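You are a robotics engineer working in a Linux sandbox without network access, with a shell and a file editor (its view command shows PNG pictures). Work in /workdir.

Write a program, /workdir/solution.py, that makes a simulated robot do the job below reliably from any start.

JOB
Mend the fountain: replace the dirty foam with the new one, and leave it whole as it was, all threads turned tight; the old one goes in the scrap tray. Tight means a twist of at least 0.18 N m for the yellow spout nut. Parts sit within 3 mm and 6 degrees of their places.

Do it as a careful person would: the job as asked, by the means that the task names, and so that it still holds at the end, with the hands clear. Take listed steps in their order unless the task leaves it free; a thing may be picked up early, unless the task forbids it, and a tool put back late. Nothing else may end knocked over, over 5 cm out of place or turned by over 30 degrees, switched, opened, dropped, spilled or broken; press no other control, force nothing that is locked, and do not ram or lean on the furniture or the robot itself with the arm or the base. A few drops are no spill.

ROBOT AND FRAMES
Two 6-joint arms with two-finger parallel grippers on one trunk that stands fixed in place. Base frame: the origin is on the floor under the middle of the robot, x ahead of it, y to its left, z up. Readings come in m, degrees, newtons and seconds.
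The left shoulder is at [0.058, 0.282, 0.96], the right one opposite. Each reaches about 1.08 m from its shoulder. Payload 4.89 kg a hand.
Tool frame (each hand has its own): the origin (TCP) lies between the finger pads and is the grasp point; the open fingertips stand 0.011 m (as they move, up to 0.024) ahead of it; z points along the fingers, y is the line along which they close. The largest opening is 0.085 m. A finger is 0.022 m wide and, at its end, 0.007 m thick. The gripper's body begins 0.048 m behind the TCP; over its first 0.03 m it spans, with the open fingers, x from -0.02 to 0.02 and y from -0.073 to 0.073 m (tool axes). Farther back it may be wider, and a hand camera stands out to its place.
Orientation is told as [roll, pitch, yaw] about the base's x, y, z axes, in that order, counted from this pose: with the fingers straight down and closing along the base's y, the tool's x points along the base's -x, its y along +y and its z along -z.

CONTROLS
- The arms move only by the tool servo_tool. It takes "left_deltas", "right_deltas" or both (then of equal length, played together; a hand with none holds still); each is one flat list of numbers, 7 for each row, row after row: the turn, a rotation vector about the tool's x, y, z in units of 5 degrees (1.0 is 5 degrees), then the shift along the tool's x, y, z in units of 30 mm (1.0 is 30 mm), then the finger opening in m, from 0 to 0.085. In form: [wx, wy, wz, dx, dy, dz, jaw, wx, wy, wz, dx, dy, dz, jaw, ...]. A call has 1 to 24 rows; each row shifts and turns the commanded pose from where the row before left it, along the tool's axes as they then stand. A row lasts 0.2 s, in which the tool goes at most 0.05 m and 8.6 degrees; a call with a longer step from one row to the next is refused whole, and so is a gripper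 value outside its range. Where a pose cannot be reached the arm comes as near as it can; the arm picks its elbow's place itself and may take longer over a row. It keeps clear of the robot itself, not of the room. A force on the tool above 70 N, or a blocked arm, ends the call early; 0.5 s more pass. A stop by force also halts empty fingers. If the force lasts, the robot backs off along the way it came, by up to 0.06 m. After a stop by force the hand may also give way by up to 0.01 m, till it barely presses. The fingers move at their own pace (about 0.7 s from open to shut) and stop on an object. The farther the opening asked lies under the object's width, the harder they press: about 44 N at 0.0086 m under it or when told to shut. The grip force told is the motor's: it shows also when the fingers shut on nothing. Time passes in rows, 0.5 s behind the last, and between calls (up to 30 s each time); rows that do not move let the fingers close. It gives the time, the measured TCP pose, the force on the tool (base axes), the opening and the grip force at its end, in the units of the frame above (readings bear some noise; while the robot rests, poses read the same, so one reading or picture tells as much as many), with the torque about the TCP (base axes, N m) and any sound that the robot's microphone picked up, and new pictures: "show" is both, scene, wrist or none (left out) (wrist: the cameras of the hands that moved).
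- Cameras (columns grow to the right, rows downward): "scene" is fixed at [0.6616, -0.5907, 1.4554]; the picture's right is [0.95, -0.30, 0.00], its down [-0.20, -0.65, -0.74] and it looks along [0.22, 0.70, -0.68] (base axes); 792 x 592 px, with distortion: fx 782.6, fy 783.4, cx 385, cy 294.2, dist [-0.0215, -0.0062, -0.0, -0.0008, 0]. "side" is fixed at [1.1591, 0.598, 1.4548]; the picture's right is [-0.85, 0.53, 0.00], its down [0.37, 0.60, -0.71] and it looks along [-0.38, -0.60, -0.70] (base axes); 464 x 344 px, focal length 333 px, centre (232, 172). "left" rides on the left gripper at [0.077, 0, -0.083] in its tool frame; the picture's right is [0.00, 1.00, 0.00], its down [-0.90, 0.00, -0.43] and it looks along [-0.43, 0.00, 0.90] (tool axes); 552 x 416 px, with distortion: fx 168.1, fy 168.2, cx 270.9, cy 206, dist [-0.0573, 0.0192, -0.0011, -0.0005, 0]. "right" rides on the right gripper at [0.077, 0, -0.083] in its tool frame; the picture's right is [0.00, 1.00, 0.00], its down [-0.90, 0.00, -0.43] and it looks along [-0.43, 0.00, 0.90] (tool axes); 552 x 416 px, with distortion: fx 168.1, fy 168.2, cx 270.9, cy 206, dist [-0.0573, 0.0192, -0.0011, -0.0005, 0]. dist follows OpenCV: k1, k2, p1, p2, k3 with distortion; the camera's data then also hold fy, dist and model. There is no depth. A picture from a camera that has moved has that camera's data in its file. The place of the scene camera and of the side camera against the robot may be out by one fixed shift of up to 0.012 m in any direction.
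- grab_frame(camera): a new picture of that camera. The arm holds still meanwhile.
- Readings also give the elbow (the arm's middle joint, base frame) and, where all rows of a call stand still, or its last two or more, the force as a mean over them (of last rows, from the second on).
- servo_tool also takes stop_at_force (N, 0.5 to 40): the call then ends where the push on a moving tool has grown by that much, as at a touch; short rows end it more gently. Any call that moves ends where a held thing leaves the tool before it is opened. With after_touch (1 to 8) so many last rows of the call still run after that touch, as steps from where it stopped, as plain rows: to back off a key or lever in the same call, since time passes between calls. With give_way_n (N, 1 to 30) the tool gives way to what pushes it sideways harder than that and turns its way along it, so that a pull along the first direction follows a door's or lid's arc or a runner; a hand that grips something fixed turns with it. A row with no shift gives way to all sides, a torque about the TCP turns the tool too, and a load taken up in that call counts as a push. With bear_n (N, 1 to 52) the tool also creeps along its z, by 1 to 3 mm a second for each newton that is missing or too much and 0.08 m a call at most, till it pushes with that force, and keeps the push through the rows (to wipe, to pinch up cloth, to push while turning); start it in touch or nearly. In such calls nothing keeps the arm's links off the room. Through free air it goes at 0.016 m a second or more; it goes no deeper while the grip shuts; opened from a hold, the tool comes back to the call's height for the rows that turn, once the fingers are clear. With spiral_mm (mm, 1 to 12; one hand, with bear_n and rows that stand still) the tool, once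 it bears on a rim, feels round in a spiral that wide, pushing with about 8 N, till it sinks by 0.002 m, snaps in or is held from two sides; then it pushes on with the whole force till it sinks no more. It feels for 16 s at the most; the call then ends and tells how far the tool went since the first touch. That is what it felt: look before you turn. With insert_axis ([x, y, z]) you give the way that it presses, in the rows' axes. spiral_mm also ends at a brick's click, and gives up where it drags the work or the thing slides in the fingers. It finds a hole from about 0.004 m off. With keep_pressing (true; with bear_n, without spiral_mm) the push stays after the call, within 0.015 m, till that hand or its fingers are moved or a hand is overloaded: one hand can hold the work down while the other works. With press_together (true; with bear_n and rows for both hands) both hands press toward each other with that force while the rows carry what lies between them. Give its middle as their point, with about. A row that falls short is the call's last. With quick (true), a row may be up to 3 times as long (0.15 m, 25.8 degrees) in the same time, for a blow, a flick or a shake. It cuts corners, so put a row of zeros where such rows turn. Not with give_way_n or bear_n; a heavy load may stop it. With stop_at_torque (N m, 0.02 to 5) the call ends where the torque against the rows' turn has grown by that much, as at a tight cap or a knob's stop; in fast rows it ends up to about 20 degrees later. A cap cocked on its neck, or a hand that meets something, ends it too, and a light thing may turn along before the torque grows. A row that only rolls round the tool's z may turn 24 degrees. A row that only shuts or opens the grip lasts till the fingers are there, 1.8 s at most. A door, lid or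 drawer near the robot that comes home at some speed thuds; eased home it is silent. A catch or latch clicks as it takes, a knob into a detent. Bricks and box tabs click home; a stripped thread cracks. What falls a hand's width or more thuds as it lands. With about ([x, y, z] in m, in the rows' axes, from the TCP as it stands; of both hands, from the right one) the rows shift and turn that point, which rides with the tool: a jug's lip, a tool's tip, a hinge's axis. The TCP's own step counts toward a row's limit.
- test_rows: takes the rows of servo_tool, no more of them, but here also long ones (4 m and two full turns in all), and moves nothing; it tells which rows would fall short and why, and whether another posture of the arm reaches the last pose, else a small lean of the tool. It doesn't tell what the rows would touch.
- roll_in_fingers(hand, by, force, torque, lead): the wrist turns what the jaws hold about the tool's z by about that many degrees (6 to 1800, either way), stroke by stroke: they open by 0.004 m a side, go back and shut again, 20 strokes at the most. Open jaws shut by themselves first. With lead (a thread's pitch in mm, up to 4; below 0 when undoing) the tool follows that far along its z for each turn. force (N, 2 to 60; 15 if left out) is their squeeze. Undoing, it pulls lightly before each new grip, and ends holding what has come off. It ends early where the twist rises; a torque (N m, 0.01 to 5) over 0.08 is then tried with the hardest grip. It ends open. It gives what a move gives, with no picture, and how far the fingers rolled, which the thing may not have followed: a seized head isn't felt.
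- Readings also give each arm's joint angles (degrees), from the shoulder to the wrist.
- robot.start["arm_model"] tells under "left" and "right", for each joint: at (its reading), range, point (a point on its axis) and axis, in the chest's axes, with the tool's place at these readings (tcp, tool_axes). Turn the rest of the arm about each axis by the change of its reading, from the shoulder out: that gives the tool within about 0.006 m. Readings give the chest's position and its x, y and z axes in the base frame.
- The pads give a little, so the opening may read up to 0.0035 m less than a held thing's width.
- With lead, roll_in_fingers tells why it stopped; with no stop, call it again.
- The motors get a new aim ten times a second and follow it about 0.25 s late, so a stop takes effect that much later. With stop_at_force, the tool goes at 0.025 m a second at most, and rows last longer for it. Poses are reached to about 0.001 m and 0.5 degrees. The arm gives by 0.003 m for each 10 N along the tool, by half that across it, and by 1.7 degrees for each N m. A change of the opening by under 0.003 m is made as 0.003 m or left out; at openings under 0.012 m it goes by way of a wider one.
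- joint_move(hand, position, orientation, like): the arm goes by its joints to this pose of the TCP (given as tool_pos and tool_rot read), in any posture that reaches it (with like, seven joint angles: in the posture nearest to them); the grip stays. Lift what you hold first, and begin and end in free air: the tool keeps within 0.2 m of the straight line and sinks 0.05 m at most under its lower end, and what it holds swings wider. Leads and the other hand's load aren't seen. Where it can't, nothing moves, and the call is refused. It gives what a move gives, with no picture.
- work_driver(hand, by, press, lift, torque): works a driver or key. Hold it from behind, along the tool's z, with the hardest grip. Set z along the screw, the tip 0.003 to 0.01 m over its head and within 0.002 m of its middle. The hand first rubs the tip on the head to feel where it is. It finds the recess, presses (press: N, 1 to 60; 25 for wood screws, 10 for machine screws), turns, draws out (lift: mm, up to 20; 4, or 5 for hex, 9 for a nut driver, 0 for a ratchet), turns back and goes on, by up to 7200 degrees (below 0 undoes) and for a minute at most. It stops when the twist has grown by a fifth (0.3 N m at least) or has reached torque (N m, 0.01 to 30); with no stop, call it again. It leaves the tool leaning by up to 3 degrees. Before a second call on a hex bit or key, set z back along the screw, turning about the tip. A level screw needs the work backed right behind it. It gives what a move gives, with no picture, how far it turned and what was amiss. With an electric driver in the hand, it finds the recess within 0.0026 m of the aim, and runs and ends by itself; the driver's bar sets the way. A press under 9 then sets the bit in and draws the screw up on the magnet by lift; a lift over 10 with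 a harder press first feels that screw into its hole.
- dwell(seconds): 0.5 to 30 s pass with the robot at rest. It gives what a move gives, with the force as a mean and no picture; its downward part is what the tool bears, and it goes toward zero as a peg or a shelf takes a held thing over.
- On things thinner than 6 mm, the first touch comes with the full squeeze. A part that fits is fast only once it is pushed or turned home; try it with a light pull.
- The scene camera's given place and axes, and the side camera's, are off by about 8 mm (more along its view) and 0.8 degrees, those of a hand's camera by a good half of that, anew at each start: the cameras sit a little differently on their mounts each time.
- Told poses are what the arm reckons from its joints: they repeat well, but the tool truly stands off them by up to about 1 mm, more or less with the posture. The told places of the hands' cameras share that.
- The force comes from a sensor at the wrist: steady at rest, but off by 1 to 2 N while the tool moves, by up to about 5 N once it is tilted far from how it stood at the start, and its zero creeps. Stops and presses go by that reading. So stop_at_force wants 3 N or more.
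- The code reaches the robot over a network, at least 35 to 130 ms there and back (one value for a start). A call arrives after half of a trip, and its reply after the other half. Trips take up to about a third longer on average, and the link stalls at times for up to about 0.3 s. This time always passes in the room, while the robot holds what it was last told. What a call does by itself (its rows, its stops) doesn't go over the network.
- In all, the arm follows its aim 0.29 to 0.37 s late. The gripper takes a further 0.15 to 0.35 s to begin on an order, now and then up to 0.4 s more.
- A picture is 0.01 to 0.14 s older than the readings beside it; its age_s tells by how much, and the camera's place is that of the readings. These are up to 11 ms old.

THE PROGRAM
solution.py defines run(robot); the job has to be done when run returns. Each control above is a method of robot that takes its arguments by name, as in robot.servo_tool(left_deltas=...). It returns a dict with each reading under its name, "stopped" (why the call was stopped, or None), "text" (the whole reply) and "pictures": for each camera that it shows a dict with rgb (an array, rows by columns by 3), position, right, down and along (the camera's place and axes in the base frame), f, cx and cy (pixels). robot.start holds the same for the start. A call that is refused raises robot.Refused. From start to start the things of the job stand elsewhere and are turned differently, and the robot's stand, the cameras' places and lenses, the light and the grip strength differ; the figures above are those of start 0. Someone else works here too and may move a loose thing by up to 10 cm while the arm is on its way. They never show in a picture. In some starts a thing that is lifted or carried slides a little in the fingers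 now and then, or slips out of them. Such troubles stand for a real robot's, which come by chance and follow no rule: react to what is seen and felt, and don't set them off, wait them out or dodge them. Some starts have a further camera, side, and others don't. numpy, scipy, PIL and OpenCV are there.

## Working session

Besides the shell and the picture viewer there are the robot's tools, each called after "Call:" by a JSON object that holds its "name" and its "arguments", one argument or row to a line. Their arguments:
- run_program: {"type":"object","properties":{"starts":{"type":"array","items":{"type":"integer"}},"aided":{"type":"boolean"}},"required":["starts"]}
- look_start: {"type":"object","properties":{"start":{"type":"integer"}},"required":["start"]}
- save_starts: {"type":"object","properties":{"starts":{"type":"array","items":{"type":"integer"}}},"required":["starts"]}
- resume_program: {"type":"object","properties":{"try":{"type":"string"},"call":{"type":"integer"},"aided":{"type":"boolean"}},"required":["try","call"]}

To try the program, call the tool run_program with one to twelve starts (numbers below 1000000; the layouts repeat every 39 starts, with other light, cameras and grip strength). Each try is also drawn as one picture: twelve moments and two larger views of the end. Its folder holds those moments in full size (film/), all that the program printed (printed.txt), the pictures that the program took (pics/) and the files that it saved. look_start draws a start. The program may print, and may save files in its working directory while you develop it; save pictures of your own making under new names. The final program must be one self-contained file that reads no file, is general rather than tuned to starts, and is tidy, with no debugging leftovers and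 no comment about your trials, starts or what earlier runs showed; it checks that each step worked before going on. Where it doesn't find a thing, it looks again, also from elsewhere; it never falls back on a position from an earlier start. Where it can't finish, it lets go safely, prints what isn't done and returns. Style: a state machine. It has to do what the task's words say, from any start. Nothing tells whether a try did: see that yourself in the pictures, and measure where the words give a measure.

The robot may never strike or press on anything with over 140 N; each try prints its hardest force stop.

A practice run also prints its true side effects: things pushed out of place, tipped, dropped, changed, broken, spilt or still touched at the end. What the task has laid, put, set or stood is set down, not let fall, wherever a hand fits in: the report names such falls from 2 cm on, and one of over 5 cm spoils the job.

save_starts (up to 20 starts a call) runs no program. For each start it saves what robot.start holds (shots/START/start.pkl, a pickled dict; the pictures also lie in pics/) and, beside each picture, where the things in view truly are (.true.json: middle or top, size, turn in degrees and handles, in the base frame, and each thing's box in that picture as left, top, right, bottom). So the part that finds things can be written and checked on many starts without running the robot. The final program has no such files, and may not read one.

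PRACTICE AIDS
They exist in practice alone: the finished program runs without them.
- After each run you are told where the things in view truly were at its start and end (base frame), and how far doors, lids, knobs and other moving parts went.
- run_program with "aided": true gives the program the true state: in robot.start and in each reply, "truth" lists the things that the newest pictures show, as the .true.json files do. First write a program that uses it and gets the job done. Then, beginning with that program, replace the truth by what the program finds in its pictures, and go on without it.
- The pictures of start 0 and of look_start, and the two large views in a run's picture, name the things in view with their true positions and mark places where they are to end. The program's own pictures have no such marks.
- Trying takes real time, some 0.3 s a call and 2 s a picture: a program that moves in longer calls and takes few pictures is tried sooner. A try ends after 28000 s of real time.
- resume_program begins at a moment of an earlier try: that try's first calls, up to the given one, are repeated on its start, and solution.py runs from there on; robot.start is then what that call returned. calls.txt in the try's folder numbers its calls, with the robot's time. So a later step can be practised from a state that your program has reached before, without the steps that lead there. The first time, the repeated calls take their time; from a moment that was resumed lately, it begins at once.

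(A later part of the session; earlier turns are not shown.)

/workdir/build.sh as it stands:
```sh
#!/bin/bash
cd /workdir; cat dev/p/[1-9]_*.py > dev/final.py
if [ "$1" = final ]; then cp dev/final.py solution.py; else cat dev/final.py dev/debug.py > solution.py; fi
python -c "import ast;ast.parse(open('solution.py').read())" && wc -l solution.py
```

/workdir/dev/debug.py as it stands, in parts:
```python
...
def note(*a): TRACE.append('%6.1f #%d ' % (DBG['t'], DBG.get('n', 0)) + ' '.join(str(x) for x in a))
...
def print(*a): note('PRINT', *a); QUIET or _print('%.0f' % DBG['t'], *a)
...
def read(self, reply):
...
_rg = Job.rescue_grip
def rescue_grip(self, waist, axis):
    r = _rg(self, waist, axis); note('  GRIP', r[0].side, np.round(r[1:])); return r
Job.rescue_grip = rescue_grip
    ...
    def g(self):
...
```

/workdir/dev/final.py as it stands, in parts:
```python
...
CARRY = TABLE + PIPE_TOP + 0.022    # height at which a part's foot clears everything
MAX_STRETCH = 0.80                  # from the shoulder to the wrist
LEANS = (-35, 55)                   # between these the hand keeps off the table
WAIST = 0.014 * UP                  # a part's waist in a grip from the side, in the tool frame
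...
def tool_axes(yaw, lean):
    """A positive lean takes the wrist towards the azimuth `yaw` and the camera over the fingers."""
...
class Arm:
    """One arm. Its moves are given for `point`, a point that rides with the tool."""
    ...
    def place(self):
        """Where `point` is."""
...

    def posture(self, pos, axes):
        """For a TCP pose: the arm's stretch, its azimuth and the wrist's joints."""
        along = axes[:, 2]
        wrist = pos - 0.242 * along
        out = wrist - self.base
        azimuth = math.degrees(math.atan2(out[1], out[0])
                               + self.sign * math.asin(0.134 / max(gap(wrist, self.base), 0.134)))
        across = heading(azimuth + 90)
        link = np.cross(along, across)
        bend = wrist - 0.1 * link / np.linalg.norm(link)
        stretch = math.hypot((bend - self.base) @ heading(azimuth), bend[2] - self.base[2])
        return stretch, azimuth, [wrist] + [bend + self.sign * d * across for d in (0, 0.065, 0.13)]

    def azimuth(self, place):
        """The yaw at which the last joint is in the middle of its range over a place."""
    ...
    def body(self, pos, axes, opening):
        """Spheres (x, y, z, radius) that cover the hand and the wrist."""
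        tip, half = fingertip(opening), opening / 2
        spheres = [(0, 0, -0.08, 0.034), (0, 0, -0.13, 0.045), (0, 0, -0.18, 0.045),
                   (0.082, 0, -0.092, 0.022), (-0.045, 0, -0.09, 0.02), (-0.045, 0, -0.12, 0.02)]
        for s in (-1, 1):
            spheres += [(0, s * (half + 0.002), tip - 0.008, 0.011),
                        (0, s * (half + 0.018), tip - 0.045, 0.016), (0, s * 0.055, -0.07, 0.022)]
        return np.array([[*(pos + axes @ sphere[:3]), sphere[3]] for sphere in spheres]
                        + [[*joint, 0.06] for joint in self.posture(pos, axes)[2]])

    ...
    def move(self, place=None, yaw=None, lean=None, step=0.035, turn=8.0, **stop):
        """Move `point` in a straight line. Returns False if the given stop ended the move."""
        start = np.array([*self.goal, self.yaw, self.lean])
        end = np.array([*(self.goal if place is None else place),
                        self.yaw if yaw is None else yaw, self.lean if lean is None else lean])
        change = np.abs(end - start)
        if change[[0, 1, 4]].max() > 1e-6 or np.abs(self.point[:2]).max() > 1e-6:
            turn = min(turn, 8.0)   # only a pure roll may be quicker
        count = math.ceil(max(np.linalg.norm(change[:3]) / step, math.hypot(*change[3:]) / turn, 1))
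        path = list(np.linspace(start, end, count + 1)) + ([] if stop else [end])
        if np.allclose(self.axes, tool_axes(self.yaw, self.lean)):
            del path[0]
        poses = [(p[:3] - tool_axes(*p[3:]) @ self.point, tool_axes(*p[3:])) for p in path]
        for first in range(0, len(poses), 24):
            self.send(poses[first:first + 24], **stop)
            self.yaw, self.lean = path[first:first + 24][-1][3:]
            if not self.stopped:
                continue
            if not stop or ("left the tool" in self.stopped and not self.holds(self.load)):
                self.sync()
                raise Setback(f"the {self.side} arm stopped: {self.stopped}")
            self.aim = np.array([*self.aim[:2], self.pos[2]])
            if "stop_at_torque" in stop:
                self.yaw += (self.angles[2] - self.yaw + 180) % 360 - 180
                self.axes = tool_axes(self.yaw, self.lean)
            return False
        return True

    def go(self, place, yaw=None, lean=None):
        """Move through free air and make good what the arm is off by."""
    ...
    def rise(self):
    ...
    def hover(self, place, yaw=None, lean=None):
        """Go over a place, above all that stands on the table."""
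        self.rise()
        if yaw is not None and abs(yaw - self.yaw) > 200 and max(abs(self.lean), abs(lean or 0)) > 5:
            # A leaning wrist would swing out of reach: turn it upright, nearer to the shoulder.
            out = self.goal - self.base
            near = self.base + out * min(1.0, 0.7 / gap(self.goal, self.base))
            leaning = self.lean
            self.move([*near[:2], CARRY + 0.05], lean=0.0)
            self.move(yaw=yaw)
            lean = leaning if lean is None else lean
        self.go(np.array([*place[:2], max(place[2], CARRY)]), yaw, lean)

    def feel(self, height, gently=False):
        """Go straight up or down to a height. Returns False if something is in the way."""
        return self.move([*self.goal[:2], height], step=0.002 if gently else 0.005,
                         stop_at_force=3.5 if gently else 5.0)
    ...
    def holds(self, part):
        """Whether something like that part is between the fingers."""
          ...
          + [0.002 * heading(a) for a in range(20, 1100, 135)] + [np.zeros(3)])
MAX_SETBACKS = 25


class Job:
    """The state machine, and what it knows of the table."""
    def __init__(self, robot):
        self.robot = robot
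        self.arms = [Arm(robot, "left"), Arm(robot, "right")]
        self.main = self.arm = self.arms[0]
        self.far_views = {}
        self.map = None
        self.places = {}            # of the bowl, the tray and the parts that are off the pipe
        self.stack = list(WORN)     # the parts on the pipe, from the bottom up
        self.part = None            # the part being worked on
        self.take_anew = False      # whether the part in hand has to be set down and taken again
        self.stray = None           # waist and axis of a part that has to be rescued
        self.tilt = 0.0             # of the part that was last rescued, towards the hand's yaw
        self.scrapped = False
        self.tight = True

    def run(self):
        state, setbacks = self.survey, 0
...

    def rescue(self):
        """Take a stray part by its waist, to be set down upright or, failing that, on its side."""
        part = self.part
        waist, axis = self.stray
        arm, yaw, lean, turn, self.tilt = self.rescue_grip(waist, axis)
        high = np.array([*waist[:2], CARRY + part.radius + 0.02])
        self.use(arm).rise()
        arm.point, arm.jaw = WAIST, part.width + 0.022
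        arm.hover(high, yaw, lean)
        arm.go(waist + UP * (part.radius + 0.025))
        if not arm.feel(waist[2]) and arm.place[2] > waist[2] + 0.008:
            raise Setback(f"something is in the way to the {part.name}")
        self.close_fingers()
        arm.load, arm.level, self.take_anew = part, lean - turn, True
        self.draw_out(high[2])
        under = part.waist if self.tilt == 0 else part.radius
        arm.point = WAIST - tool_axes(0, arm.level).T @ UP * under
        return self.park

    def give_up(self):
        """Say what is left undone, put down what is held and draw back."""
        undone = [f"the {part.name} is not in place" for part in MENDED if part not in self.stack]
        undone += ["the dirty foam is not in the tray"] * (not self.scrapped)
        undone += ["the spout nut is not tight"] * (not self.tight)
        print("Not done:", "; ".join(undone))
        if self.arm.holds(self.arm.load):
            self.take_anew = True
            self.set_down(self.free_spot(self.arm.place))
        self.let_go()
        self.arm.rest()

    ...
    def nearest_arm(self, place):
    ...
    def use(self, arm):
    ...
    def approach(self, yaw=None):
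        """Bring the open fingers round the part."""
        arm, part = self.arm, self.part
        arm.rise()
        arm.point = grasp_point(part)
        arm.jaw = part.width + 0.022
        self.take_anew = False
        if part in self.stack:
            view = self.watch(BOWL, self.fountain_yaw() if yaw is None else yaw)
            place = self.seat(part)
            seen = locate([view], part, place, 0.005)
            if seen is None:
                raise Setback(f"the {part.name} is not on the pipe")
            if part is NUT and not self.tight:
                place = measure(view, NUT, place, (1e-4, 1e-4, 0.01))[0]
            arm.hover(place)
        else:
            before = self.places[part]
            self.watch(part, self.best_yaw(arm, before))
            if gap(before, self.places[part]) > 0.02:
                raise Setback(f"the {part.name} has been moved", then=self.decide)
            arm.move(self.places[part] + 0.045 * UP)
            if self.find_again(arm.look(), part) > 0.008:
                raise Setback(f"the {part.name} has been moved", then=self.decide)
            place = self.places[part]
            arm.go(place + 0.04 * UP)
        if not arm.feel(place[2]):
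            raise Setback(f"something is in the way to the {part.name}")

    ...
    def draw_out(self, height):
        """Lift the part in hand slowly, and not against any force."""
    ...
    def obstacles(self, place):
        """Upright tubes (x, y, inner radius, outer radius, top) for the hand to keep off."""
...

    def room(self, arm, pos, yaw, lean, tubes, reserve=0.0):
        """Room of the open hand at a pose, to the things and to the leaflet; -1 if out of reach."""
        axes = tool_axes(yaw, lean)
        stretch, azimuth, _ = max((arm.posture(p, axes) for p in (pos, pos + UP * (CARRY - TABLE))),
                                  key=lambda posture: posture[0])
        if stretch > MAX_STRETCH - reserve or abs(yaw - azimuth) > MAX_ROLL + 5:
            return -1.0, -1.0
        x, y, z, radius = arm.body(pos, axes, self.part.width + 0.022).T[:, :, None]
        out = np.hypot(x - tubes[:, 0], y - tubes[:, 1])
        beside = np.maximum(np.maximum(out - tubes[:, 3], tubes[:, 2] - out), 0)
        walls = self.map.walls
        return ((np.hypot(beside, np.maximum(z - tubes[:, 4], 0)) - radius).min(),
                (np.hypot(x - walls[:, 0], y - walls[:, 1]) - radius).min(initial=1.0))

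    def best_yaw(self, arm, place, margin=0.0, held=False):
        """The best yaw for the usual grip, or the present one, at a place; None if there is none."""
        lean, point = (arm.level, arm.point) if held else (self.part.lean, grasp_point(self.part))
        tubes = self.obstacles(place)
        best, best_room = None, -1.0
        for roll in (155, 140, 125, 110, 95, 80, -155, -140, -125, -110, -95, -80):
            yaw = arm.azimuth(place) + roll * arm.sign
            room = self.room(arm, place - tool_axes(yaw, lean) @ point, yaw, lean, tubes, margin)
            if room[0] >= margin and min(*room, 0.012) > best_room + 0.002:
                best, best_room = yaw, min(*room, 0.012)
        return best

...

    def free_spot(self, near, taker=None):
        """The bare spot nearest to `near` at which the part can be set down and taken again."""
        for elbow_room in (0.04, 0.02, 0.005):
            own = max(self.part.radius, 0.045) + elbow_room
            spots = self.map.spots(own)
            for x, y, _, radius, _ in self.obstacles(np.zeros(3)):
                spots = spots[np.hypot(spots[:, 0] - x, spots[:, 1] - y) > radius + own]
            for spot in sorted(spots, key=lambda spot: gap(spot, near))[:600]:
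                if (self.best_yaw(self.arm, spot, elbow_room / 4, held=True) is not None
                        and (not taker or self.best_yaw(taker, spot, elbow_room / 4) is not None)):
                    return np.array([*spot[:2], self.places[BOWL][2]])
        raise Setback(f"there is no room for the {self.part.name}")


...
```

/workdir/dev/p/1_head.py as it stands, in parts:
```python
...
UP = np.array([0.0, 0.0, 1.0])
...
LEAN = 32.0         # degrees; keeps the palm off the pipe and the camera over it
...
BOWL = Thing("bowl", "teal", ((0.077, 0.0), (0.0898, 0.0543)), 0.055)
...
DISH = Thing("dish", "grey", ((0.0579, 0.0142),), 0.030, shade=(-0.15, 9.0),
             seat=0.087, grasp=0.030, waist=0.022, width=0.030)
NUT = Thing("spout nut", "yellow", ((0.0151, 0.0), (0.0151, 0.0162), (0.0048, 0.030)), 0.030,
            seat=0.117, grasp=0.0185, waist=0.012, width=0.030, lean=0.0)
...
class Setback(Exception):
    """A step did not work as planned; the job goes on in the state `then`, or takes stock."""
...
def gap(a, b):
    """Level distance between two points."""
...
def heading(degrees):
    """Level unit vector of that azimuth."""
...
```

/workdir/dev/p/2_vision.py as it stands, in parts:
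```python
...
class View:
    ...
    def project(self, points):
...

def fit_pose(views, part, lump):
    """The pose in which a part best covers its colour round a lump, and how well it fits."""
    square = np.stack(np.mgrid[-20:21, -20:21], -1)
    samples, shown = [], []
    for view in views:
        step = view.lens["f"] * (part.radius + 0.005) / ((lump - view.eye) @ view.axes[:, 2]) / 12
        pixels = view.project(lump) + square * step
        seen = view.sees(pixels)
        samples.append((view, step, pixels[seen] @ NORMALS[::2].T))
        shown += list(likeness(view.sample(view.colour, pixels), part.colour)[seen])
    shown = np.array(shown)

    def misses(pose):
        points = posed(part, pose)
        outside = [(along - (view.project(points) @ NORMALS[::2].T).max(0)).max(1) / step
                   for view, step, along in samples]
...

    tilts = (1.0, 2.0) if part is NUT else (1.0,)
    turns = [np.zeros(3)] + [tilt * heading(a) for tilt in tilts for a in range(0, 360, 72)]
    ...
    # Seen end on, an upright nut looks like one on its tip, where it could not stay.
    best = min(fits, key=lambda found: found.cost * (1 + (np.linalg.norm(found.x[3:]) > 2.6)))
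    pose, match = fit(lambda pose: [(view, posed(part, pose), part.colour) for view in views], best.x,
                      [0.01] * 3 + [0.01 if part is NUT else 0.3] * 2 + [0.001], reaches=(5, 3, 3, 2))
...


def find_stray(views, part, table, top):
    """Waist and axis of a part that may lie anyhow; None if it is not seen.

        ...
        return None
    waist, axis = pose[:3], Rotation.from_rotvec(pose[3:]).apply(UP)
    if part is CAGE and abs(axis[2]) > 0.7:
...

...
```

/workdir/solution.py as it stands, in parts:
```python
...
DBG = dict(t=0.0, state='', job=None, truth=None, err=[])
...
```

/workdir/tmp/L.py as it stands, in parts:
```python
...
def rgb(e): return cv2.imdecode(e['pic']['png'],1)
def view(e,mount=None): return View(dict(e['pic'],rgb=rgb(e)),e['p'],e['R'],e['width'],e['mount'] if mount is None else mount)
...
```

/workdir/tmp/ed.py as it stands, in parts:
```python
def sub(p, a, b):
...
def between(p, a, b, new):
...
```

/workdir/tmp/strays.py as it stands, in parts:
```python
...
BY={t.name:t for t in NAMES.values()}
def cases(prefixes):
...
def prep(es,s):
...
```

```bash
cd /workdir && cat tmp/ed.py && cp -r dev/p dev/p_v2 && cat > tmp/e1.py <<'EOF'
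exec(open('/workdir/tmp/ed.py').read())
# hand model
sub(A, '''        spheres = [(0, 0, -0.08, 0.034), (0, 0, -0.13, 0.045), (0, 0, -0.18, 0.045),
                   (0.082, 0, -0.092, 0.022), (-0.045, 0, -0.09, 0.02), (-0.045, 0, -0.12, 0.02)]
        for s in (-1, 1):
            spheres += [(0, s * (half + 0.002), tip - 0.008, 0.011),
                        (0, s * (half + 0.018), tip - 0.045, 0.016), (0, s * 0.055, -0.07, 0.022)]
''', '''        spheres = [(0, 0, -0.08, 0.034), (0, 0, -0.105, 0.04), (0, 0, -0.13, 0.045),
                   (0, 0, -0.18, 0.045), (0.082, 0, -0.092, 0.022), (0.05, 0, -0.1, 0.02),
                   (-0.045, 0, -0.09, 0.02), (-0.045, 0, -0.12, 0.02)]
        for s in (-1, 1):
            spheres += [(x, s * (half + 0.004), tip - 0.005, 0.007) for x in (-0.006, 0.006)]
            spheres += [(0, s * (half + 0.004), tip - 0.024, 0.012),
                        (0, s * (half + 0.018), tip - 0.045, 0.016),
                        (0, s * 0.028, -0.07, 0.022), (0, s * 0.055, -0.07, 0.022)]
''')
sub(A, '''        poses = [(p[:3] - tool_axes(*p[3:]) @ self.point, tool_axes(*p[3:])) for p in path]
''', '''        poses = [self.pose(*p) for p in path]
''')
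sub(A, '''    def posture(self, pos, axes):
''', '''    def pose(self, x, y, z, yaw, lean):
        """The TCP's pose that puts `point` at a place."""
        axes = tool_axes(yaw, lean)
        return np.array([x, y, z]) - axes @ self.point, axes

    def posture(self, pos, axes):
''')
sub(A, '''        self.rise()
        if yaw is not None and abs(yaw - self.yaw) > 200 and max(abs(self.lean), abs(lean or 0)) > 5:
            # A leaning wrist would swing out of reach: turn it upright, nearer to the shoulder.
            out = self.goal - self.base
            near = self.base + out * min(1.0, 0.7 / gap(self.goal, self.base))
            leaning = self.lean
            self.move([*near[:2], CARRY + 0.05], lean=0.0)
            self.move(yaw=yaw)
            lean = leaning if lean is None else lean
        self.go(np.array([*place[:2], max(place[2], CARRY)]), yaw, lean)
''', '''        self.rise()
        over = np.array([*place[:2], max(place[2], CARRY)])
        yaw, lean = self.yaw if yaw is None else yaw, self.lean if lean is None else lean
        way = np.linspace([*self.goal, self.yaw, self.lean], [*over, yaw, lean], 12)
        stretch = [self.posture(*self.pose(*p))[0] for p in way]
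        swings = abs(yaw - self.yaw) > 200 and max(abs(self.lean), abs(lean)) > 5
        if swings or max(stretch) > max(stretch[0], stretch[-1], MAX_STRETCH):
            # A leaning wrist would swing out of reach: turn it upright, nearer to the shoulder.
            out = self.goal - self.base
            near = self.base + out * min(1.0, 0.7 / gap(self.goal, self.base))
            self.move([*near[:2], CARRY + 0.05], lean=0.0)
            self.move(yaw=yaw)
        self.go(over, yaw, lean)
''')
between(J, '    def rescue(self):', '    def give_up(self):', '''    def rescue(self):
        """Take a stray part by its waist, to be set down upright or, failing that, on its side."""
        part = self.part
        waist, axis = self.stray
        grip = self.rescue_grip(waist, axis)
        self.tried.append(grip)
        arm = self.use(grip.arm)
        high = np.array([*waist[:2], CARRY + part.radius + 0.02])
        arm.rise()
        arm.point, arm.jaw = WAIST, part.width + RESCUE_GAP
        arm.hover(high, grip.yaw, grip.lean)
        if not arm.feel(waist[2]):
            if arm.place[2] > waist[2] + 0.012:
                raise Setback(f"something is in the way to the {part.name}")
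            arm.move(arm.goal + 0.002 * UP)
        arm.grip(grip.width - 0.009)
        if not arm.holds(part):
            raise Setback(f"the fingers have missed the {part.name}")
        arm.load, arm.level, self.tilt, self.take_anew = part, grip.level, grip.tilt, True
        self.draw_out(high[2])
        self.tried.clear()
        under = part.waist if grip.tilt == 0 else part.radius
        arm.point = WAIST - tool_axes(0, arm.level).T @ UP * under
        return self.park

''')
between(J, '    def rescue_grip(self', '    def free_spot(self', '''    def rescue_grips(self, arm, waist, axis):
        """The ways in which an arm may take a stray part, each with how awkward it is, from 0 up."""
        part, middle = self.part, arm.azimuth(waist)
        along = math.degrees(math.atan2(axis[1], axis[0]))
        levels = (-LEAN, LEAN) if part is DISH else LEANS
        for off, lean in itertools.product(range(0, 360, 15), range(LEANS[0], LEANS[1] + 1, 5)):
            yaw = middle + (along + off - middle + 180) % 360 - 180
            tilt = math.degrees(math.atan2(axis @ heading(yaw), axis[2]))
            askew = abs(axis @ heading(yaw + 90))
            if askew < 0.3:
                for end in (0.0, math.copysign(90, tilt)):
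                    level = float(np.clip(lean - tilt + end, *levels))
                    left = abs(tilt - end - lean + level)   # it settles by so much when let go
                    if left < 35 and not (part is DISH and end):
                        yield (Grip(arm, yaw, lean, part.width, level, end),
                               askew + left / 100 + abs(end) / 200)
            elif part is not DISH:      # the fingers can only move it
                width = min(part.width, part.width * math.sqrt(1 - askew ** 2) + part.height * askew)
                yield Grip(arm, yaw, lean, width, lean, tilt), 1.2 - 0.2 * askew

    def rescue_grip(self, waist, axis):
        """The best way to take a stray part, shunning those that have failed."""
        tubes = self.obstacles(waist)
        best, best_merit = None, -math.inf
        for arm in self.arms:
            for grip, awkward in self.rescue_grips(arm, waist, axis):
                pos = waist - tool_axes(grip.yaw, grip.lean) @ WAIST
                room, wall = self.room(arm, pos, grip.yaw, grip.lean, tubes, RESCUE_GAP)
                room = min(room, wall + 0.015, 0.006)
                failed = sum(abs(grip.yaw - old.yaw) + abs(grip.lean - old.lean) < 30
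                             for old in self.tried)
                merit = (room / 0.006 - awkward - failed + 0.15 * (arm is self.main)
                         - (abs(grip.lean - 10) + abs(grip.level - 10)) / 400)
                if room > -0.012 and failed < 2 and merit > best_merit:
                    best, best_merit = grip, merit
        if best is None:
            raise Setback(f"no hand can get at the {self.part.name}", then=self.give_up)
        return best

''')
sub(J, '''MAX_SETBACKS = 25

''', '''GAP, RESCUE_GAP = 0.022, 0.014      # how much wider than a part the fingers open
MAX_SETBACKS = 25


@dataclass
class Grip:
    """A way to take a stray part."""
    arm: Arm
    yaw: float
    lean: float
    width: float    # of the part between the fingers
    level: float    # the lean at which it is set down
    tilt: float     # of the part then, towards the hand's yaw

''')
sub(J, '''        self.scrapped = False
        self.tight = True

    def run''', '''        self.tried = []             # the grips that have failed to rescue it
        self.scrapped = False
        self.tight = True

    def run''')
sub(J, 'arm.jaw = part.width + 0.022\n        self.take_anew', 'arm.jaw = part.width + GAP\n        self.take_anew')
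sub(J, 'def room(self, arm, pos, yaw, lean, tubes, reserve=0.0):', 'def room(self, arm, pos, yaw, lean, tubes, spare, reserve=0.0):')
sub(J, 'self.part.width + 0.022).T', 'self.part.width + spare).T')
sub(J, '''            room = self.room(arm, place - tool_axes(yaw, lean) @ point, yaw, lean, tubes, margin)
''', '''            pos = place - tool_axes(yaw, lean) @ point
            room = self.room(arm, pos, yaw, lean, tubes, GAP, margin)
''')
sub(D, "note('  GRIP', r[0].side, np.round(r[1:])); return r", "note('  GRIP', r.arm.side, np.round([r.yaw, r.lean, r.width * 1000, r.level, r.tilt])); return r")
EOF
python tmp/e1.py && ./build.sh
```

```text
def sub(p, a, b):
    s=open(p).read(); assert s.count(a)==1, (p, a, s.count(a)); open(p,'w').write(s.replace(a,b))
def between(p, a, b, new):
    s=open(p).read(); assert s.count(a)==1, (p,a,s.count(a)); i=s.index(a); j=s.index(b,i); open(p,'w').write(s[:i]+new+s[j:])
A='/workdir/dev/p/3_arm.py'; J='/workdir/dev/p/4_job.py'; H='/workdir/dev/p/1_head.py'; V='/workdir/dev/p/2_vision.py'; D='/workdir/dev/debug.py'
1372 solution.py
```

```bash
cd /workdir/tmp && cat > nutdbg.py <<'EOF'
exec(open('/workdir/tmp/strays.py').read().split("if __name__")[0])
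_ls=optimize.least_squares
def ls(f,x0,**k):
    r=_ls(f,x0,**k); print('   start %.1f'%np.linalg.norm(x0[3:]),'cost %.1f'%r.cost,'tilt %.0f'%np.degrees(np.arccos(Rotation.from_rotvec(r.x[3:]).apply(UP)[2])),'norm %.2f'%np.linalg.norm(r.x[3:]), r.nfev); return r
optimize.least_squares=ls
for run,i,es,s in cases(['023']):
    if run=='023_start3' and i in (11,14):
        print(run,i,s['truth']); views,part=prep(es,s); print(find_stray(views,part,s['table'],s['top']))
        ims=[]
        for e in es:
            v=view(e); u=v.project(np.array(s['truth']['centre'])).astype(int); im=rgb(e)[:,:,::-1]
            ims.append(cv2.resize(im[max(u[1]-30,0):u[1]+30,max(u[0]-30,0):u[0]+30],(360,360),interpolation=cv2.INTER_CUBIC))
        cv2.imwrite('a.png',np.hstack(ims))
EOF
python nutdbg.py
```

```text
023_start3 11 {'name': 'yellow spout nut', 'centre': [0.913, -0.251, 0.758], 'size': [0.031, 0.029, 0.03], 'yaw': 140.0, 'tilt': 126, 'foot_top_z': [0.733, 0.782]}
   start 0.0 cost 29.6 tilt 33 norm 0.59 18
   start 1.0 cost 22.8 tilt 46 norm 0.91 22
   start 1.0 cost 54.5 tilt 56 norm 0.97 18
   start 1.0 cost 37.4 tilt 52 norm 1.01 11
   start 1.0 cost 35.1 tilt 34 norm 0.60 23
   start 1.0 cost 23.1 tilt 44 norm 0.82 9
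   start 2.0 cost 17.9 tilt 121 norm 2.15 12
   start 2.0 cost 23.4 tilt 136 norm 2.67 25
   start 2.0 cost 23.0 tilt 136 norm 2.37 14
   start 2.0 cost 31.5 tilt 107 norm 1.93 9
   start 2.0 cost 62.8 tilt 117 norm 2.08 12
(array([ 0.91, -0.25,  0.76]), array([ 0.18, -0.83, -0.52]))
023_start3 14 {'name': 'yellow spout nut', 'centre': [0.913, -0.251, 0.758], 'size': [0.031, 0.029, 0.03], 'yaw': 140.0, 'tilt': 126, 'foot_top_z': [0.733, 0.782]}
   start 0.0 cost 25.0 tilt 13 norm 0.31 6
   start 1.0 cost 24.7 tilt 37 norm 0.66 21
   start 1.0 cost 22.1 tilt 24 norm 0.63 20
   start 1.0 cost 28.6 tilt 59 norm 1.06 11
   start 1.0 cost 29.9 tilt 30 norm 0.72 19
   start 1.0 cost 25.6 tilt 13 norm 0.29 17
   start 2.0 cost 11.3 tilt 133 norm 2.65 16
   start 2.0 cost 25.7 tilt 169 norm 3.14 15
   start 2.0 cost 26.2 tilt 153 norm 2.74 18
   start 2.0 cost 40.2 tilt 109 norm 1.98 8
   start 2.0 cost 31.6 tilt 149 norm 2.69 14
(array([ 0.91, -0.25,  0.76]), array([ 0.04, -0.4 ,  0.91]))
```

```bash
cd /workdir && cat > tmp/e2.py <<'EOF'
exec(open('/workdir/tmp/ed.py').read())
sub(V, "tilts = (1.0, 2.0) if part is NUT else (1.0,)", "tilts = (1.0, 1.6, 2.2) if part is NUT else (1.0,)")
sub(V, "    best = min(fits, key=lambda found: found.cost * (1 + (np.linalg.norm(found.x[3:]) > 2.6)))\n",
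       "    best = min(fits, key=lambda found: found.cost * (1 + (axis_of(found.x)[2] < -0.85)))\n")
sub(V, "waist, axis = pose[:3], Rotation.from_rotvec(pose[3:]).apply(UP)", "waist, axis = pose[:3], axis_of(pose)")
sub(V, '''def fit_pose(views''', '''def axis_of(pose):
    return Rotation.from_rotvec(pose[3:6]).apply(UP)


def fit_pose(views''')
EOF
python tmp/e2.py && cd tmp && python strays.py 023 nut && cat > grips.py <<'EOF'
exec(open('/workdir/tmp/strays.py').read().split("if __name__")[0])
class R: pass
for run,i,es,s in cases(['023']):
    if not s['result']: continue
    tr=np.array(s['truth']['centre'])
    if gap(es[0]['place'],tr)>0.09: continue
    j=Job.__new__(Job); j.part=BY[s['part']]; j.places={BY[k]:v for k,v in es[-1]['places'].items()}; j.stack=[BY[k] for k in s['stack']]
    w,a=s['result']
    if a[2]>0.85 and w[2]-j.part.waist<0.747: continue
    j.arms=[]
    for sg,side in ((1,'left'),(-1,'right')):
        arm=Arm.__new__(Arm); arm.sign=sg; arm.side=side; arm.base=np.array([0.06,0.42*sg,0.96]); j.arms.append(arm)
    j.main=j.nearest_arm(j.places[BOWL]+0.18*UP); j.tried=[]; j.map=R(); j.map.walls=np.zeros((0,3))
    t=time.time(); out=[]
    for k in range(3):
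        try: g=j.rescue_grip(w,a)
        except Setback: out.append('none'); break
        j.tried.append(g); room=j.room(g.arm,w-tool_axes(g.yaw,g.lean)@WAIST,g.yaw,g.lean,j.obstacles(w),RESCUE_GAP)[0]
        out.append('%s y%.0f l%.0f w%.0f lv%.0f t%.0f r%.0f'%(g.arm.side[0],g.yaw,g.lean,g.width*1000,g.level,g.tilt,room*1000))
    print(run[4:],i,j.part.name[:6],(w-j.places[BOWL]).round(3)*1000,'tilt %.0f az %.0f'%(np.degrees(np.arccos(a[2])),np.degrees(np.arctan2(a[1],a[0]))),' | '.join(out),'%.1fs'%((time.time()-t)/3))
EOF
python grips.py
```

```text
023_start0 11 spout nut tilt 20 true 11 [-0.47  0.03 -1.84] [0.66] 3.5s
023_start0 14 spout nut tilt 5 true 0 [-0.1   0.34 -2.91] [0.95] 3.8s
023_start1 14 spout nut tilt 83 true 90 [-0.57 -0.42 -0.78] [0.9] 3.5s
023_start1 17 spout nut tilt 5 true 0 [-0.7  -0.79 -0.63] [0.95] 3.4s
023_start2 11 spout nut tilt 2 true 0 [ 0.64 -0.34 -1.11] [0.86] 3.4s
023_start2 14 spout nut tilt 7 true 0 [-0.64 -0.44 -1.19] [0.92] 3.9s
023_start3 14 spout nut tilt 133 true 126 [ 0.04  1.52 -1.89] [0.86] 2.6s
023_start3 17 spout nut tilt 87 true 90 [ 0.59  1.33 -2.53] [0.91] 3.2s
023_start4 11 spout nut tilt 21 true 20 [-0.03 -0.49 -0.89] [0.86] 3.5s
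023_start4 14 spout nut tilt 5 true 0 [-0.27  0.53 -1.98] [0.95] 3.7s
023_start5 11 spout nut tilt 1 true 0 [ 0.02  0.24 -1.47] [0.95] 4.0s
start0 11 spout  [ -4. -32. 105.] tilt 4 az 77 l y77 l10 w30 lv6 t0 r-7 | l y-103 l10 w30 lv14 t0 r-7 | l y107 l10 w30 lv7 t0 r-7 0.5s
start0 26 cartri [19. 45. 34.] tilt 79 az -123 l y57 l10 w51 lv55 t0 r1 | l y-123 l-10 w51 lv1 t90 r1 | l y72 l25 w51 lv14 t-90 r0 0.4s
start1 14 spout  [-150.  219.   14.] tilt 45 az -168 l y12 l-35 w30 lv10 t0 r134 | l y12 l-5 w30 lv40 t0 r115 | l y177 l10 w30 lv-34 t0 r130 0.3s
start1 29 cartri [-132.  349.   23.] tilt 86 az 115 l y-65 l-35 w51 lv51 t0 r98 | l y115 l55 w51 lv-31 t0 r100 | l y-65 l-5 w51 lv55 t0 r97 0.3s
start1 47 dirty  [-46.  25.  26.] tilt 49 az -27 l y-27 l-10 w44 lv-35 t0 r-4 | l y153 l5 w44 lv54 t0 r-6 | l y168 l20 w44 lv55 t0 r-7 0.3s
start2 11 spout  [ 41.  33. 111.] tilt 5 az 92 l y107 l5 w30 lv0 t0 r-1 | l y-133 l5 w30 lv8 t0 r-1 | l y-73 l-5 w30 lv-0 t0 r-1 0.3s
start2 26 dish [ 43. -27.  65.] tilt 71 az -36 none 0.0s
start2 95 cartri [ 27. -15.  65.] tilt 74 az 61 l y151 l55 w35 lv55 t-0 r5 | l y151 l0 w35 lv0 t-0 r4 | l y-29 l0 w35 lv0 t0 r4 0.3s
start3 14 spout  [  71. -219.   17.] tilt 137 az -68 r y112 l-10 w30 lv37 t-90 r47 | r y-68 l10 w30 lv-35 t90 r47 | r y112 l20 w30 lv55 t-90 r37 0.2s
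start3 32 cartri [ 30. -50.  32.] tilt 86 az 131 r y-34 l-10 w51 lv55 t0 r-8 | r y146 l10 w51 lv15 t90 r-8 | r y-124 l20 w35 lv20 t-73 r-7 0.3s
start4 11 spout  [-27.  29. 107.] tilt 21 az -48 l y132 l0 w30 lv21 t0 r-4 | l y-48 l0 w30 lv-21 t0 r-4 | l y162 l0 w30 lv19 t0 r-4 0.4s
start4 26 cartri [-36. -36.  33.] tilt 53 az -140 l y40 l-10 w51 lv43 t0 r2 | l y-140 l15 w51 lv-35 t0 r1 | l y40 l-10 w51 lv43 t0 r2 0.3s
start4 35 cage [-35.  43.  44.] tilt 59 az -50 l y130 l0 w55 lv55 t0 r2 | l y-50 l-5 w55 lv-35 t0 r2 | l y130 l0 w55 lv55 t0 r2 0.3s
start4 38 cage [-153.  307.   18.] tilt 177 az 171 l y171 l55 w55 lv-32 t90 r55 | l y-9 l-35 w55 lv52 t-90 r53 | l y-39 l-35 w55 lv52 t-90 r69 0.2s
start4 41 cage [-151.  308.   25.] tilt 90 az 173 l y173 l55 w55 lv-35 t0 r54 | l y-7 l-35 w55 lv55 t0 r53 | l y173 l10 w55 lv10 t90 r51 0.3s
start4 54 dirty  [-47.  20.  25.] tilt 15 az -93 l y147 l5 w44 lv13 t0 r-6 | l y-63 l10 w44 lv-3 t0 r-7 | l y117 l0 w44 lv13 t0 r-7 0.4s
start4 66 dirty  [ -85. -197.   15.] tilt 87 az -43 l y137 l0 w44 lv55 t0 r45 | l y-43 l0 w44 lv3 t90 r45 | l y137 l30 w44 lv27 t-90 r27 0.3s
start5 17 dish [82. 19. 79.] tilt 3 az -176 l y-161 l15 w30 lv13 t0 r12 | l y154 l15 w30 lv13 t0 r14 | l y124 l20 w30 lv19 t0 r9 0.2s
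start5 26 cartri [ 22. -44.  33.] tilt 41 az -68 l y-83 l-5 w51 lv-35 t0 r-2 | l y-38 l-5 w51 lv-5 t37 r-2 | l y97 l5 w51 lv45 t0 r-8 0.3s
start5 89 cage [51.  7. 45.] tilt 55 az -172 l y8 l-5 w55 lv50 t0 r2 | l y8 l-5 w55 lv50 t0 r2 | l y-157 l10 w55 lv-35 t0 r-6 0.3s
start5 95 dirty  [-42. 304.  22.] tilt 18 az -3 l y-3 l10 w44 lv-8 t0 r30 | l y177 l-5 w44 lv13 t0 r31 | l y177 l25 w44 lv43 t0 r36 0.4s
start5 98 dirty  [-43. 302.  16.] tilt 87 az 1 l y181 l-15 w44 lv55 t0 r24 | l y1 l10 w44 lv13 t90 r25 | l y181 l15 w44 lv12 t-90 r29 0.3s
```

```bash
cd /workdir && cat >> dev/exp3.py <<'EOF'
_search = Job.search
def search(self):
    k = DBG.setdefault('searches', {}); k[self.part] = k.get(self.part, 0) + 1
    if k[self.part] > 6: return self.give_up
    return _search(self)
Job.search = search
EOF
./build.sh && cd tmp && time python mock.py 2>&1 | tail -42 | cut -c1-150; cd .. && ./build.sh && cat dev/exp3.py >> solution.py
```

```text
1376 solution.py
0 t537 299 D0.748 cpu1.3 l:spou(0.79 0.26) l:dish(0.74 0.36) l:cart(0.88 0.30) l:cage(0.88 0.42) l:dirt(0.76 -0.13) r:dirt(0.92 -0.16) The fountain is
1 t501 284 D0.756 cpu1.5 l:spou(0.79 0.48) l:dish(0.74 0.59) l:cart(0.88 0.53) l:cage(0.71 0.41) l:dirt(0.81 0.06) The fountain is whole and tight, an
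2 t535 299 D0.761 cpu1.7 l:spou(0.79 0.36) l:dish(0.74 0.47) l:cart(0.88 0.41) l:cage(0.71 0.29) l:dirt(0.71 -0.03) r:dirt(0.96 -0.11) The fountain is
3 t522 287 D0.791 cpu1.1 r:spou(0.73 -0.16) r:dish(0.73 -0.34) r:cart(0.71 0.09) r:cage(0.82 0.15) r:dirt(0.92 -0.26) The fountain is whole and tight,
4 t537 299 D0.793 cpu1.3 l:spou(0.79 0.41) l:dish(0.74 0.30) l:cart(0.74 0.50) l:cage(0.88 0.45) l:dirt(0.83 -0.01) r:dirt(0.96 -0.11) The fountain is
5 t502 285 D0.791 cpu1.0 l:spou(0.79 0.44) l:dish(0.74 0.54) l:cart(0.74 0.35) l:cage(0.88 0.48) l:dirt(0.92 -0.11) The fountain is whole and tight, a
6 t537 300 D0.753 cpu1.0 l:spou(0.79 0.44) l:dish(0.74 0.54) l:cart(0.88 0.48) l:cage(0.71 0.36) l:dirt(0.74 0.08) r:dirt(0.92 -0.16) The fountain is 
7 t536 299 D0.807 cpu1.0 l:spou(0.79 0.33) l:dish(0.74 0.23) l:cart(0.74 0.42) l:cage(0.88 0.38) l:dirt(0.79 -0.13) r:dirt(0.96 -0.11) The fountain is
8 t535 299 D0.750 cpu1.4 l:spou(0.79 0.41) l:dish(0.74 0.51) l:cart(0.88 0.45) l:cage(0.94 0.35) l:dirt(0.88 0.00) r:dirt(0.92 -0.16) The fountain is 
9 t537 299 D0.807 cpu1.5 l:spou(0.79 0.32) l:dish(0.73 0.21) l:cart(0.74 0.41) l:cage(0.88 0.36) l:dirt(0.86 -0.09) r:dirt(0.96 -0.21) The fountain is
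10 t535 299 D0.746 cpu1.6 l:spou(0.79 0.38) l:dish(0.74 0.48) l:cart(0.88 0.33) l:cage(0.89 0.45) l:dirt(0.71 -0.10) r:dirt(0.92 -0.11) The fountain i
11 t503 285 D0.799 cpu1.4 l:spou(0.79 0.42) l:dish(0.74 0.53) l:cart(0.74 0.33) l:cage(0.88 0.47) l:dirt(0.86 0.03) The fountain is whole and tight, a
12 t537 299 D0.752 cpu1.5 l:spou(0.79 0.45) l:dish(0.74 0.56) l:cart(0.71 0.38) l:cage(0.88 0.50) l:dirt(0.74 0.08) r:dirt(0.92 -0.16) The fountain is
13 t501 284 D0.748 cpu1.3 l:spou(0.79 0.44) l:dish(0.74 0.54) l:cart(0.88 0.48) l:cage(0.94 0.38) l:dirt(0.81 0.01) The fountain is whole and tight, a
14 t537 300 D0.763 cpu1.4 l:spou(0.79 0.42) l:dish(0.74 0.53) l:cart(0.74 0.33) l:cage(0.88 0.47) l:dirt(0.76 -0.01) r:dirt(0.96 -0.16) The fountain i
15 t535 299 D0.753 cpu1.9 l:spou(0.79 0.39) l:dish(0.74 0.50) l:cart(0.88 0.44) l:cage(0.94 0.33) l:dirt(0.85 0.00) r:dirt(0.92 -0.16) The fountain is
16 t539 299 D0.743 cpu1.9 l:spou(0.79 0.50) l:dish(0.74 0.60) l:cart(0.88 0.45) l:cage(0.89 0.57) l:dirt(0.82 0.11) r:dirt(0.92 -0.16) The fountain is
17 t501 284 D0.768 cpu1.0 l:spou(0.79 0.39) l:dish(0.74 0.50) l:cart(0.74 0.30) l:cage(0.88 0.44) l:dirt(0.76 -0.15) The fountain is whole and tight, 
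18 t501 284 D0.766 cpu1.4 l:spou(0.79 0.38) l:dish(0.74 0.48) l:cart(0.71 0.30) l:cage(0.88 0.42) l:dirt(0.92 -0.06) The fountain is whole and tight, 
19 t536 299 D0.782 cpu1.4 l:spou(0.79 0.30) l:dish(0.74 0.41) l:cart(0.71 0.23) l:cage(0.89 0.41) l:dirt(0.79 -0.09) r:dirt(0.96 -0.11) The fountain i
20 t535 299 D0.763 cpu2.6 l:spou(0.79 0.35) l:dish(0.74 0.45) l:cart(0.88 0.39) l:cage(0.71 0.27) l:dirt(0.73 -0.03) r:dirt(0.92 -0.26) The fountain i
21 t535 299 D0.784 cpu2.5 l:spou(0.79 0.27) l:dish(0.74 0.38) l:cart(0.71 0.20) l:cage(0.88 0.32) l:dirt(0.79 -0.10) r:dirt(0.92 -0.21) The fountain i
22 t537 299 D0.756 cpu2.7 l:spou(0.79 0.47) l:dish(0.74 0.57) l:cart(0.88 0.51) l:cage(0.71 0.39) l:dirt(0.76 0.11) r:dirt(0.96 -0.11) The fountain is
23 t535 299 D0.759 cpu1.5 l:spou(0.79 0.36) l:dish(0.74 0.47) l:cart(0.88 0.41) l:cage(0.71 0.29) l:dirt(0.76 -0.12) r:dirt(0.92 -0.16) The fountain i
24 t536 299 D0.761 cpu1.4 l:spou(0.79 0.36) l:dish(0.74 0.47) l:cart(0.71 0.29) l:cage(0.88 0.41) l:dirt(0.77 -0.04) r:dirt(0.96 -0.11) The fountain i
25 t536 299 D0.802 cpu1.6 l:spou(0.79 0.36) l:dish(0.74 0.47) l:cart(0.88 0.41) l:cage(0.74 0.27) l:dirt(0.76 -0.01) r:dirt(0.96 -0.11) The fountain i
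26 t536 299 D0.790 cpu1.6 l:spou(0.79 0.39) l:dish(0.74 0.50) l:cart(0.74 0.30) l:cage(0.88 0.44) l:dirt(0.77 0.02) r:dirt(0.96 -0.11) The fountain is
27 t536 299 D0.756 cpu1.9 l:spou(0.79 0.24) l:dish(0.74 0.35) l:cart(0.88 0.20) l:cage(0.89 0.32) l:dirt(0.71 -0.12) r:dirt(0.92 -0.26) The fountain i
28 t537 300 D0.763 cpu1.5 l:spou(0.79 0.48) l:dish(0.74 0.59) l:cart(0.74 0.39) l:cage(0.88 0.53) l:dirt(0.74 0.06) r:dirt(0.96 -0.06) The fountain is
29 t500 284 D0.763 cpu2.1 l:spou(0.79 0.38) l:dish(0.74 0.48) l:cart(0.71 0.30) l:cage(0.88 0.42) l:dirt(0.83 -0.14) The fountain is whole and tight, 
30 t501 285 D0.782 cpu1.6 l:spou(0.79 0.38) l:dish(0.74 0.48) l:cart(0.88 0.42) l:cage(0.74 0.29) l:dirt(0.81 -0.10) The fountain is whole and tight, 
31 t535 299 D0.750 cpu1.6 l:spou(0.79 0.41) l:dish(0.74 0.51) l:cart(0.88 0.45) l:cage(0.94 0.35) l:dirt(0.74 0.02) r:dirt(0.92 -0.16) The fountain is
32 t535 299 D0.748 cpu1.5 l:spou(0.79 0.36) l:dish(0.74 0.47) l:cart(0.88 0.41) l:cage(0.92 0.30) l:dirt(0.85 -0.03) r:dirt(0.92 -0.21) The fountain i
33 t537 299 D0.793 cpu1.3 l:spou(0.79 0.42) l:dish(0.74 0.53) l:cart(0.74 0.33) l:cage(0.88 0.47) l:dirt(0.77 0.02) r:dirt(0.96 -0.11) The fountain is
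34 t535 299 D0.757 cpu2.4 l:spou(0.79 0.35) l:dish(0.74 0.45) l:cart(0.88 0.39) l:cage(0.94 0.29) l:dirt(0.74 -0.03) r:dirt(0.92 -0.26) The fountain i
35 t535 299 D0.750 cpu2.5 l:spou(0.79 0.41) l:dish(0.74 0.51) l:cart(0.88 0.45) l:cage(0.94 0.35) l:dirt(0.79 0.02) r:dirt(0.92 -0.16) The fountain is
36 t539 300 D0.795 cpu2.6 l:spou(0.79 0.21) l:dish(0.74 0.32) l:cart(0.71 0.14) l:cage(0.88 0.26) l:dirt(0.74 -0.31) r:dirt(0.92 -0.26) The fountain i
37 t534 299 D0.762 cpu1.5 l:spou(0.79 0.35) l:dish(0.74 0.45) l:cart(0.88 0.39) l:cage(0.71 0.27) l:dirt(0.71 -0.07) r:dirt(0.96 -0.11) The fountain i
38 t499 284 D0.792 cpu1.2 l:spou(0.79 0.35) l:dish(0.74 0.45) l:cart(0.88 0.39) l:cage(0.71 0.27) l:dirt(0.92 -0.11) The fountain is whole and tight, 
1376 solution.py
real	1m4.660s
user	0m55.855s
sys	0m1.225s
```

```bash
cd /workdir && ./build.sh
```

```text
1376 solution.py
```

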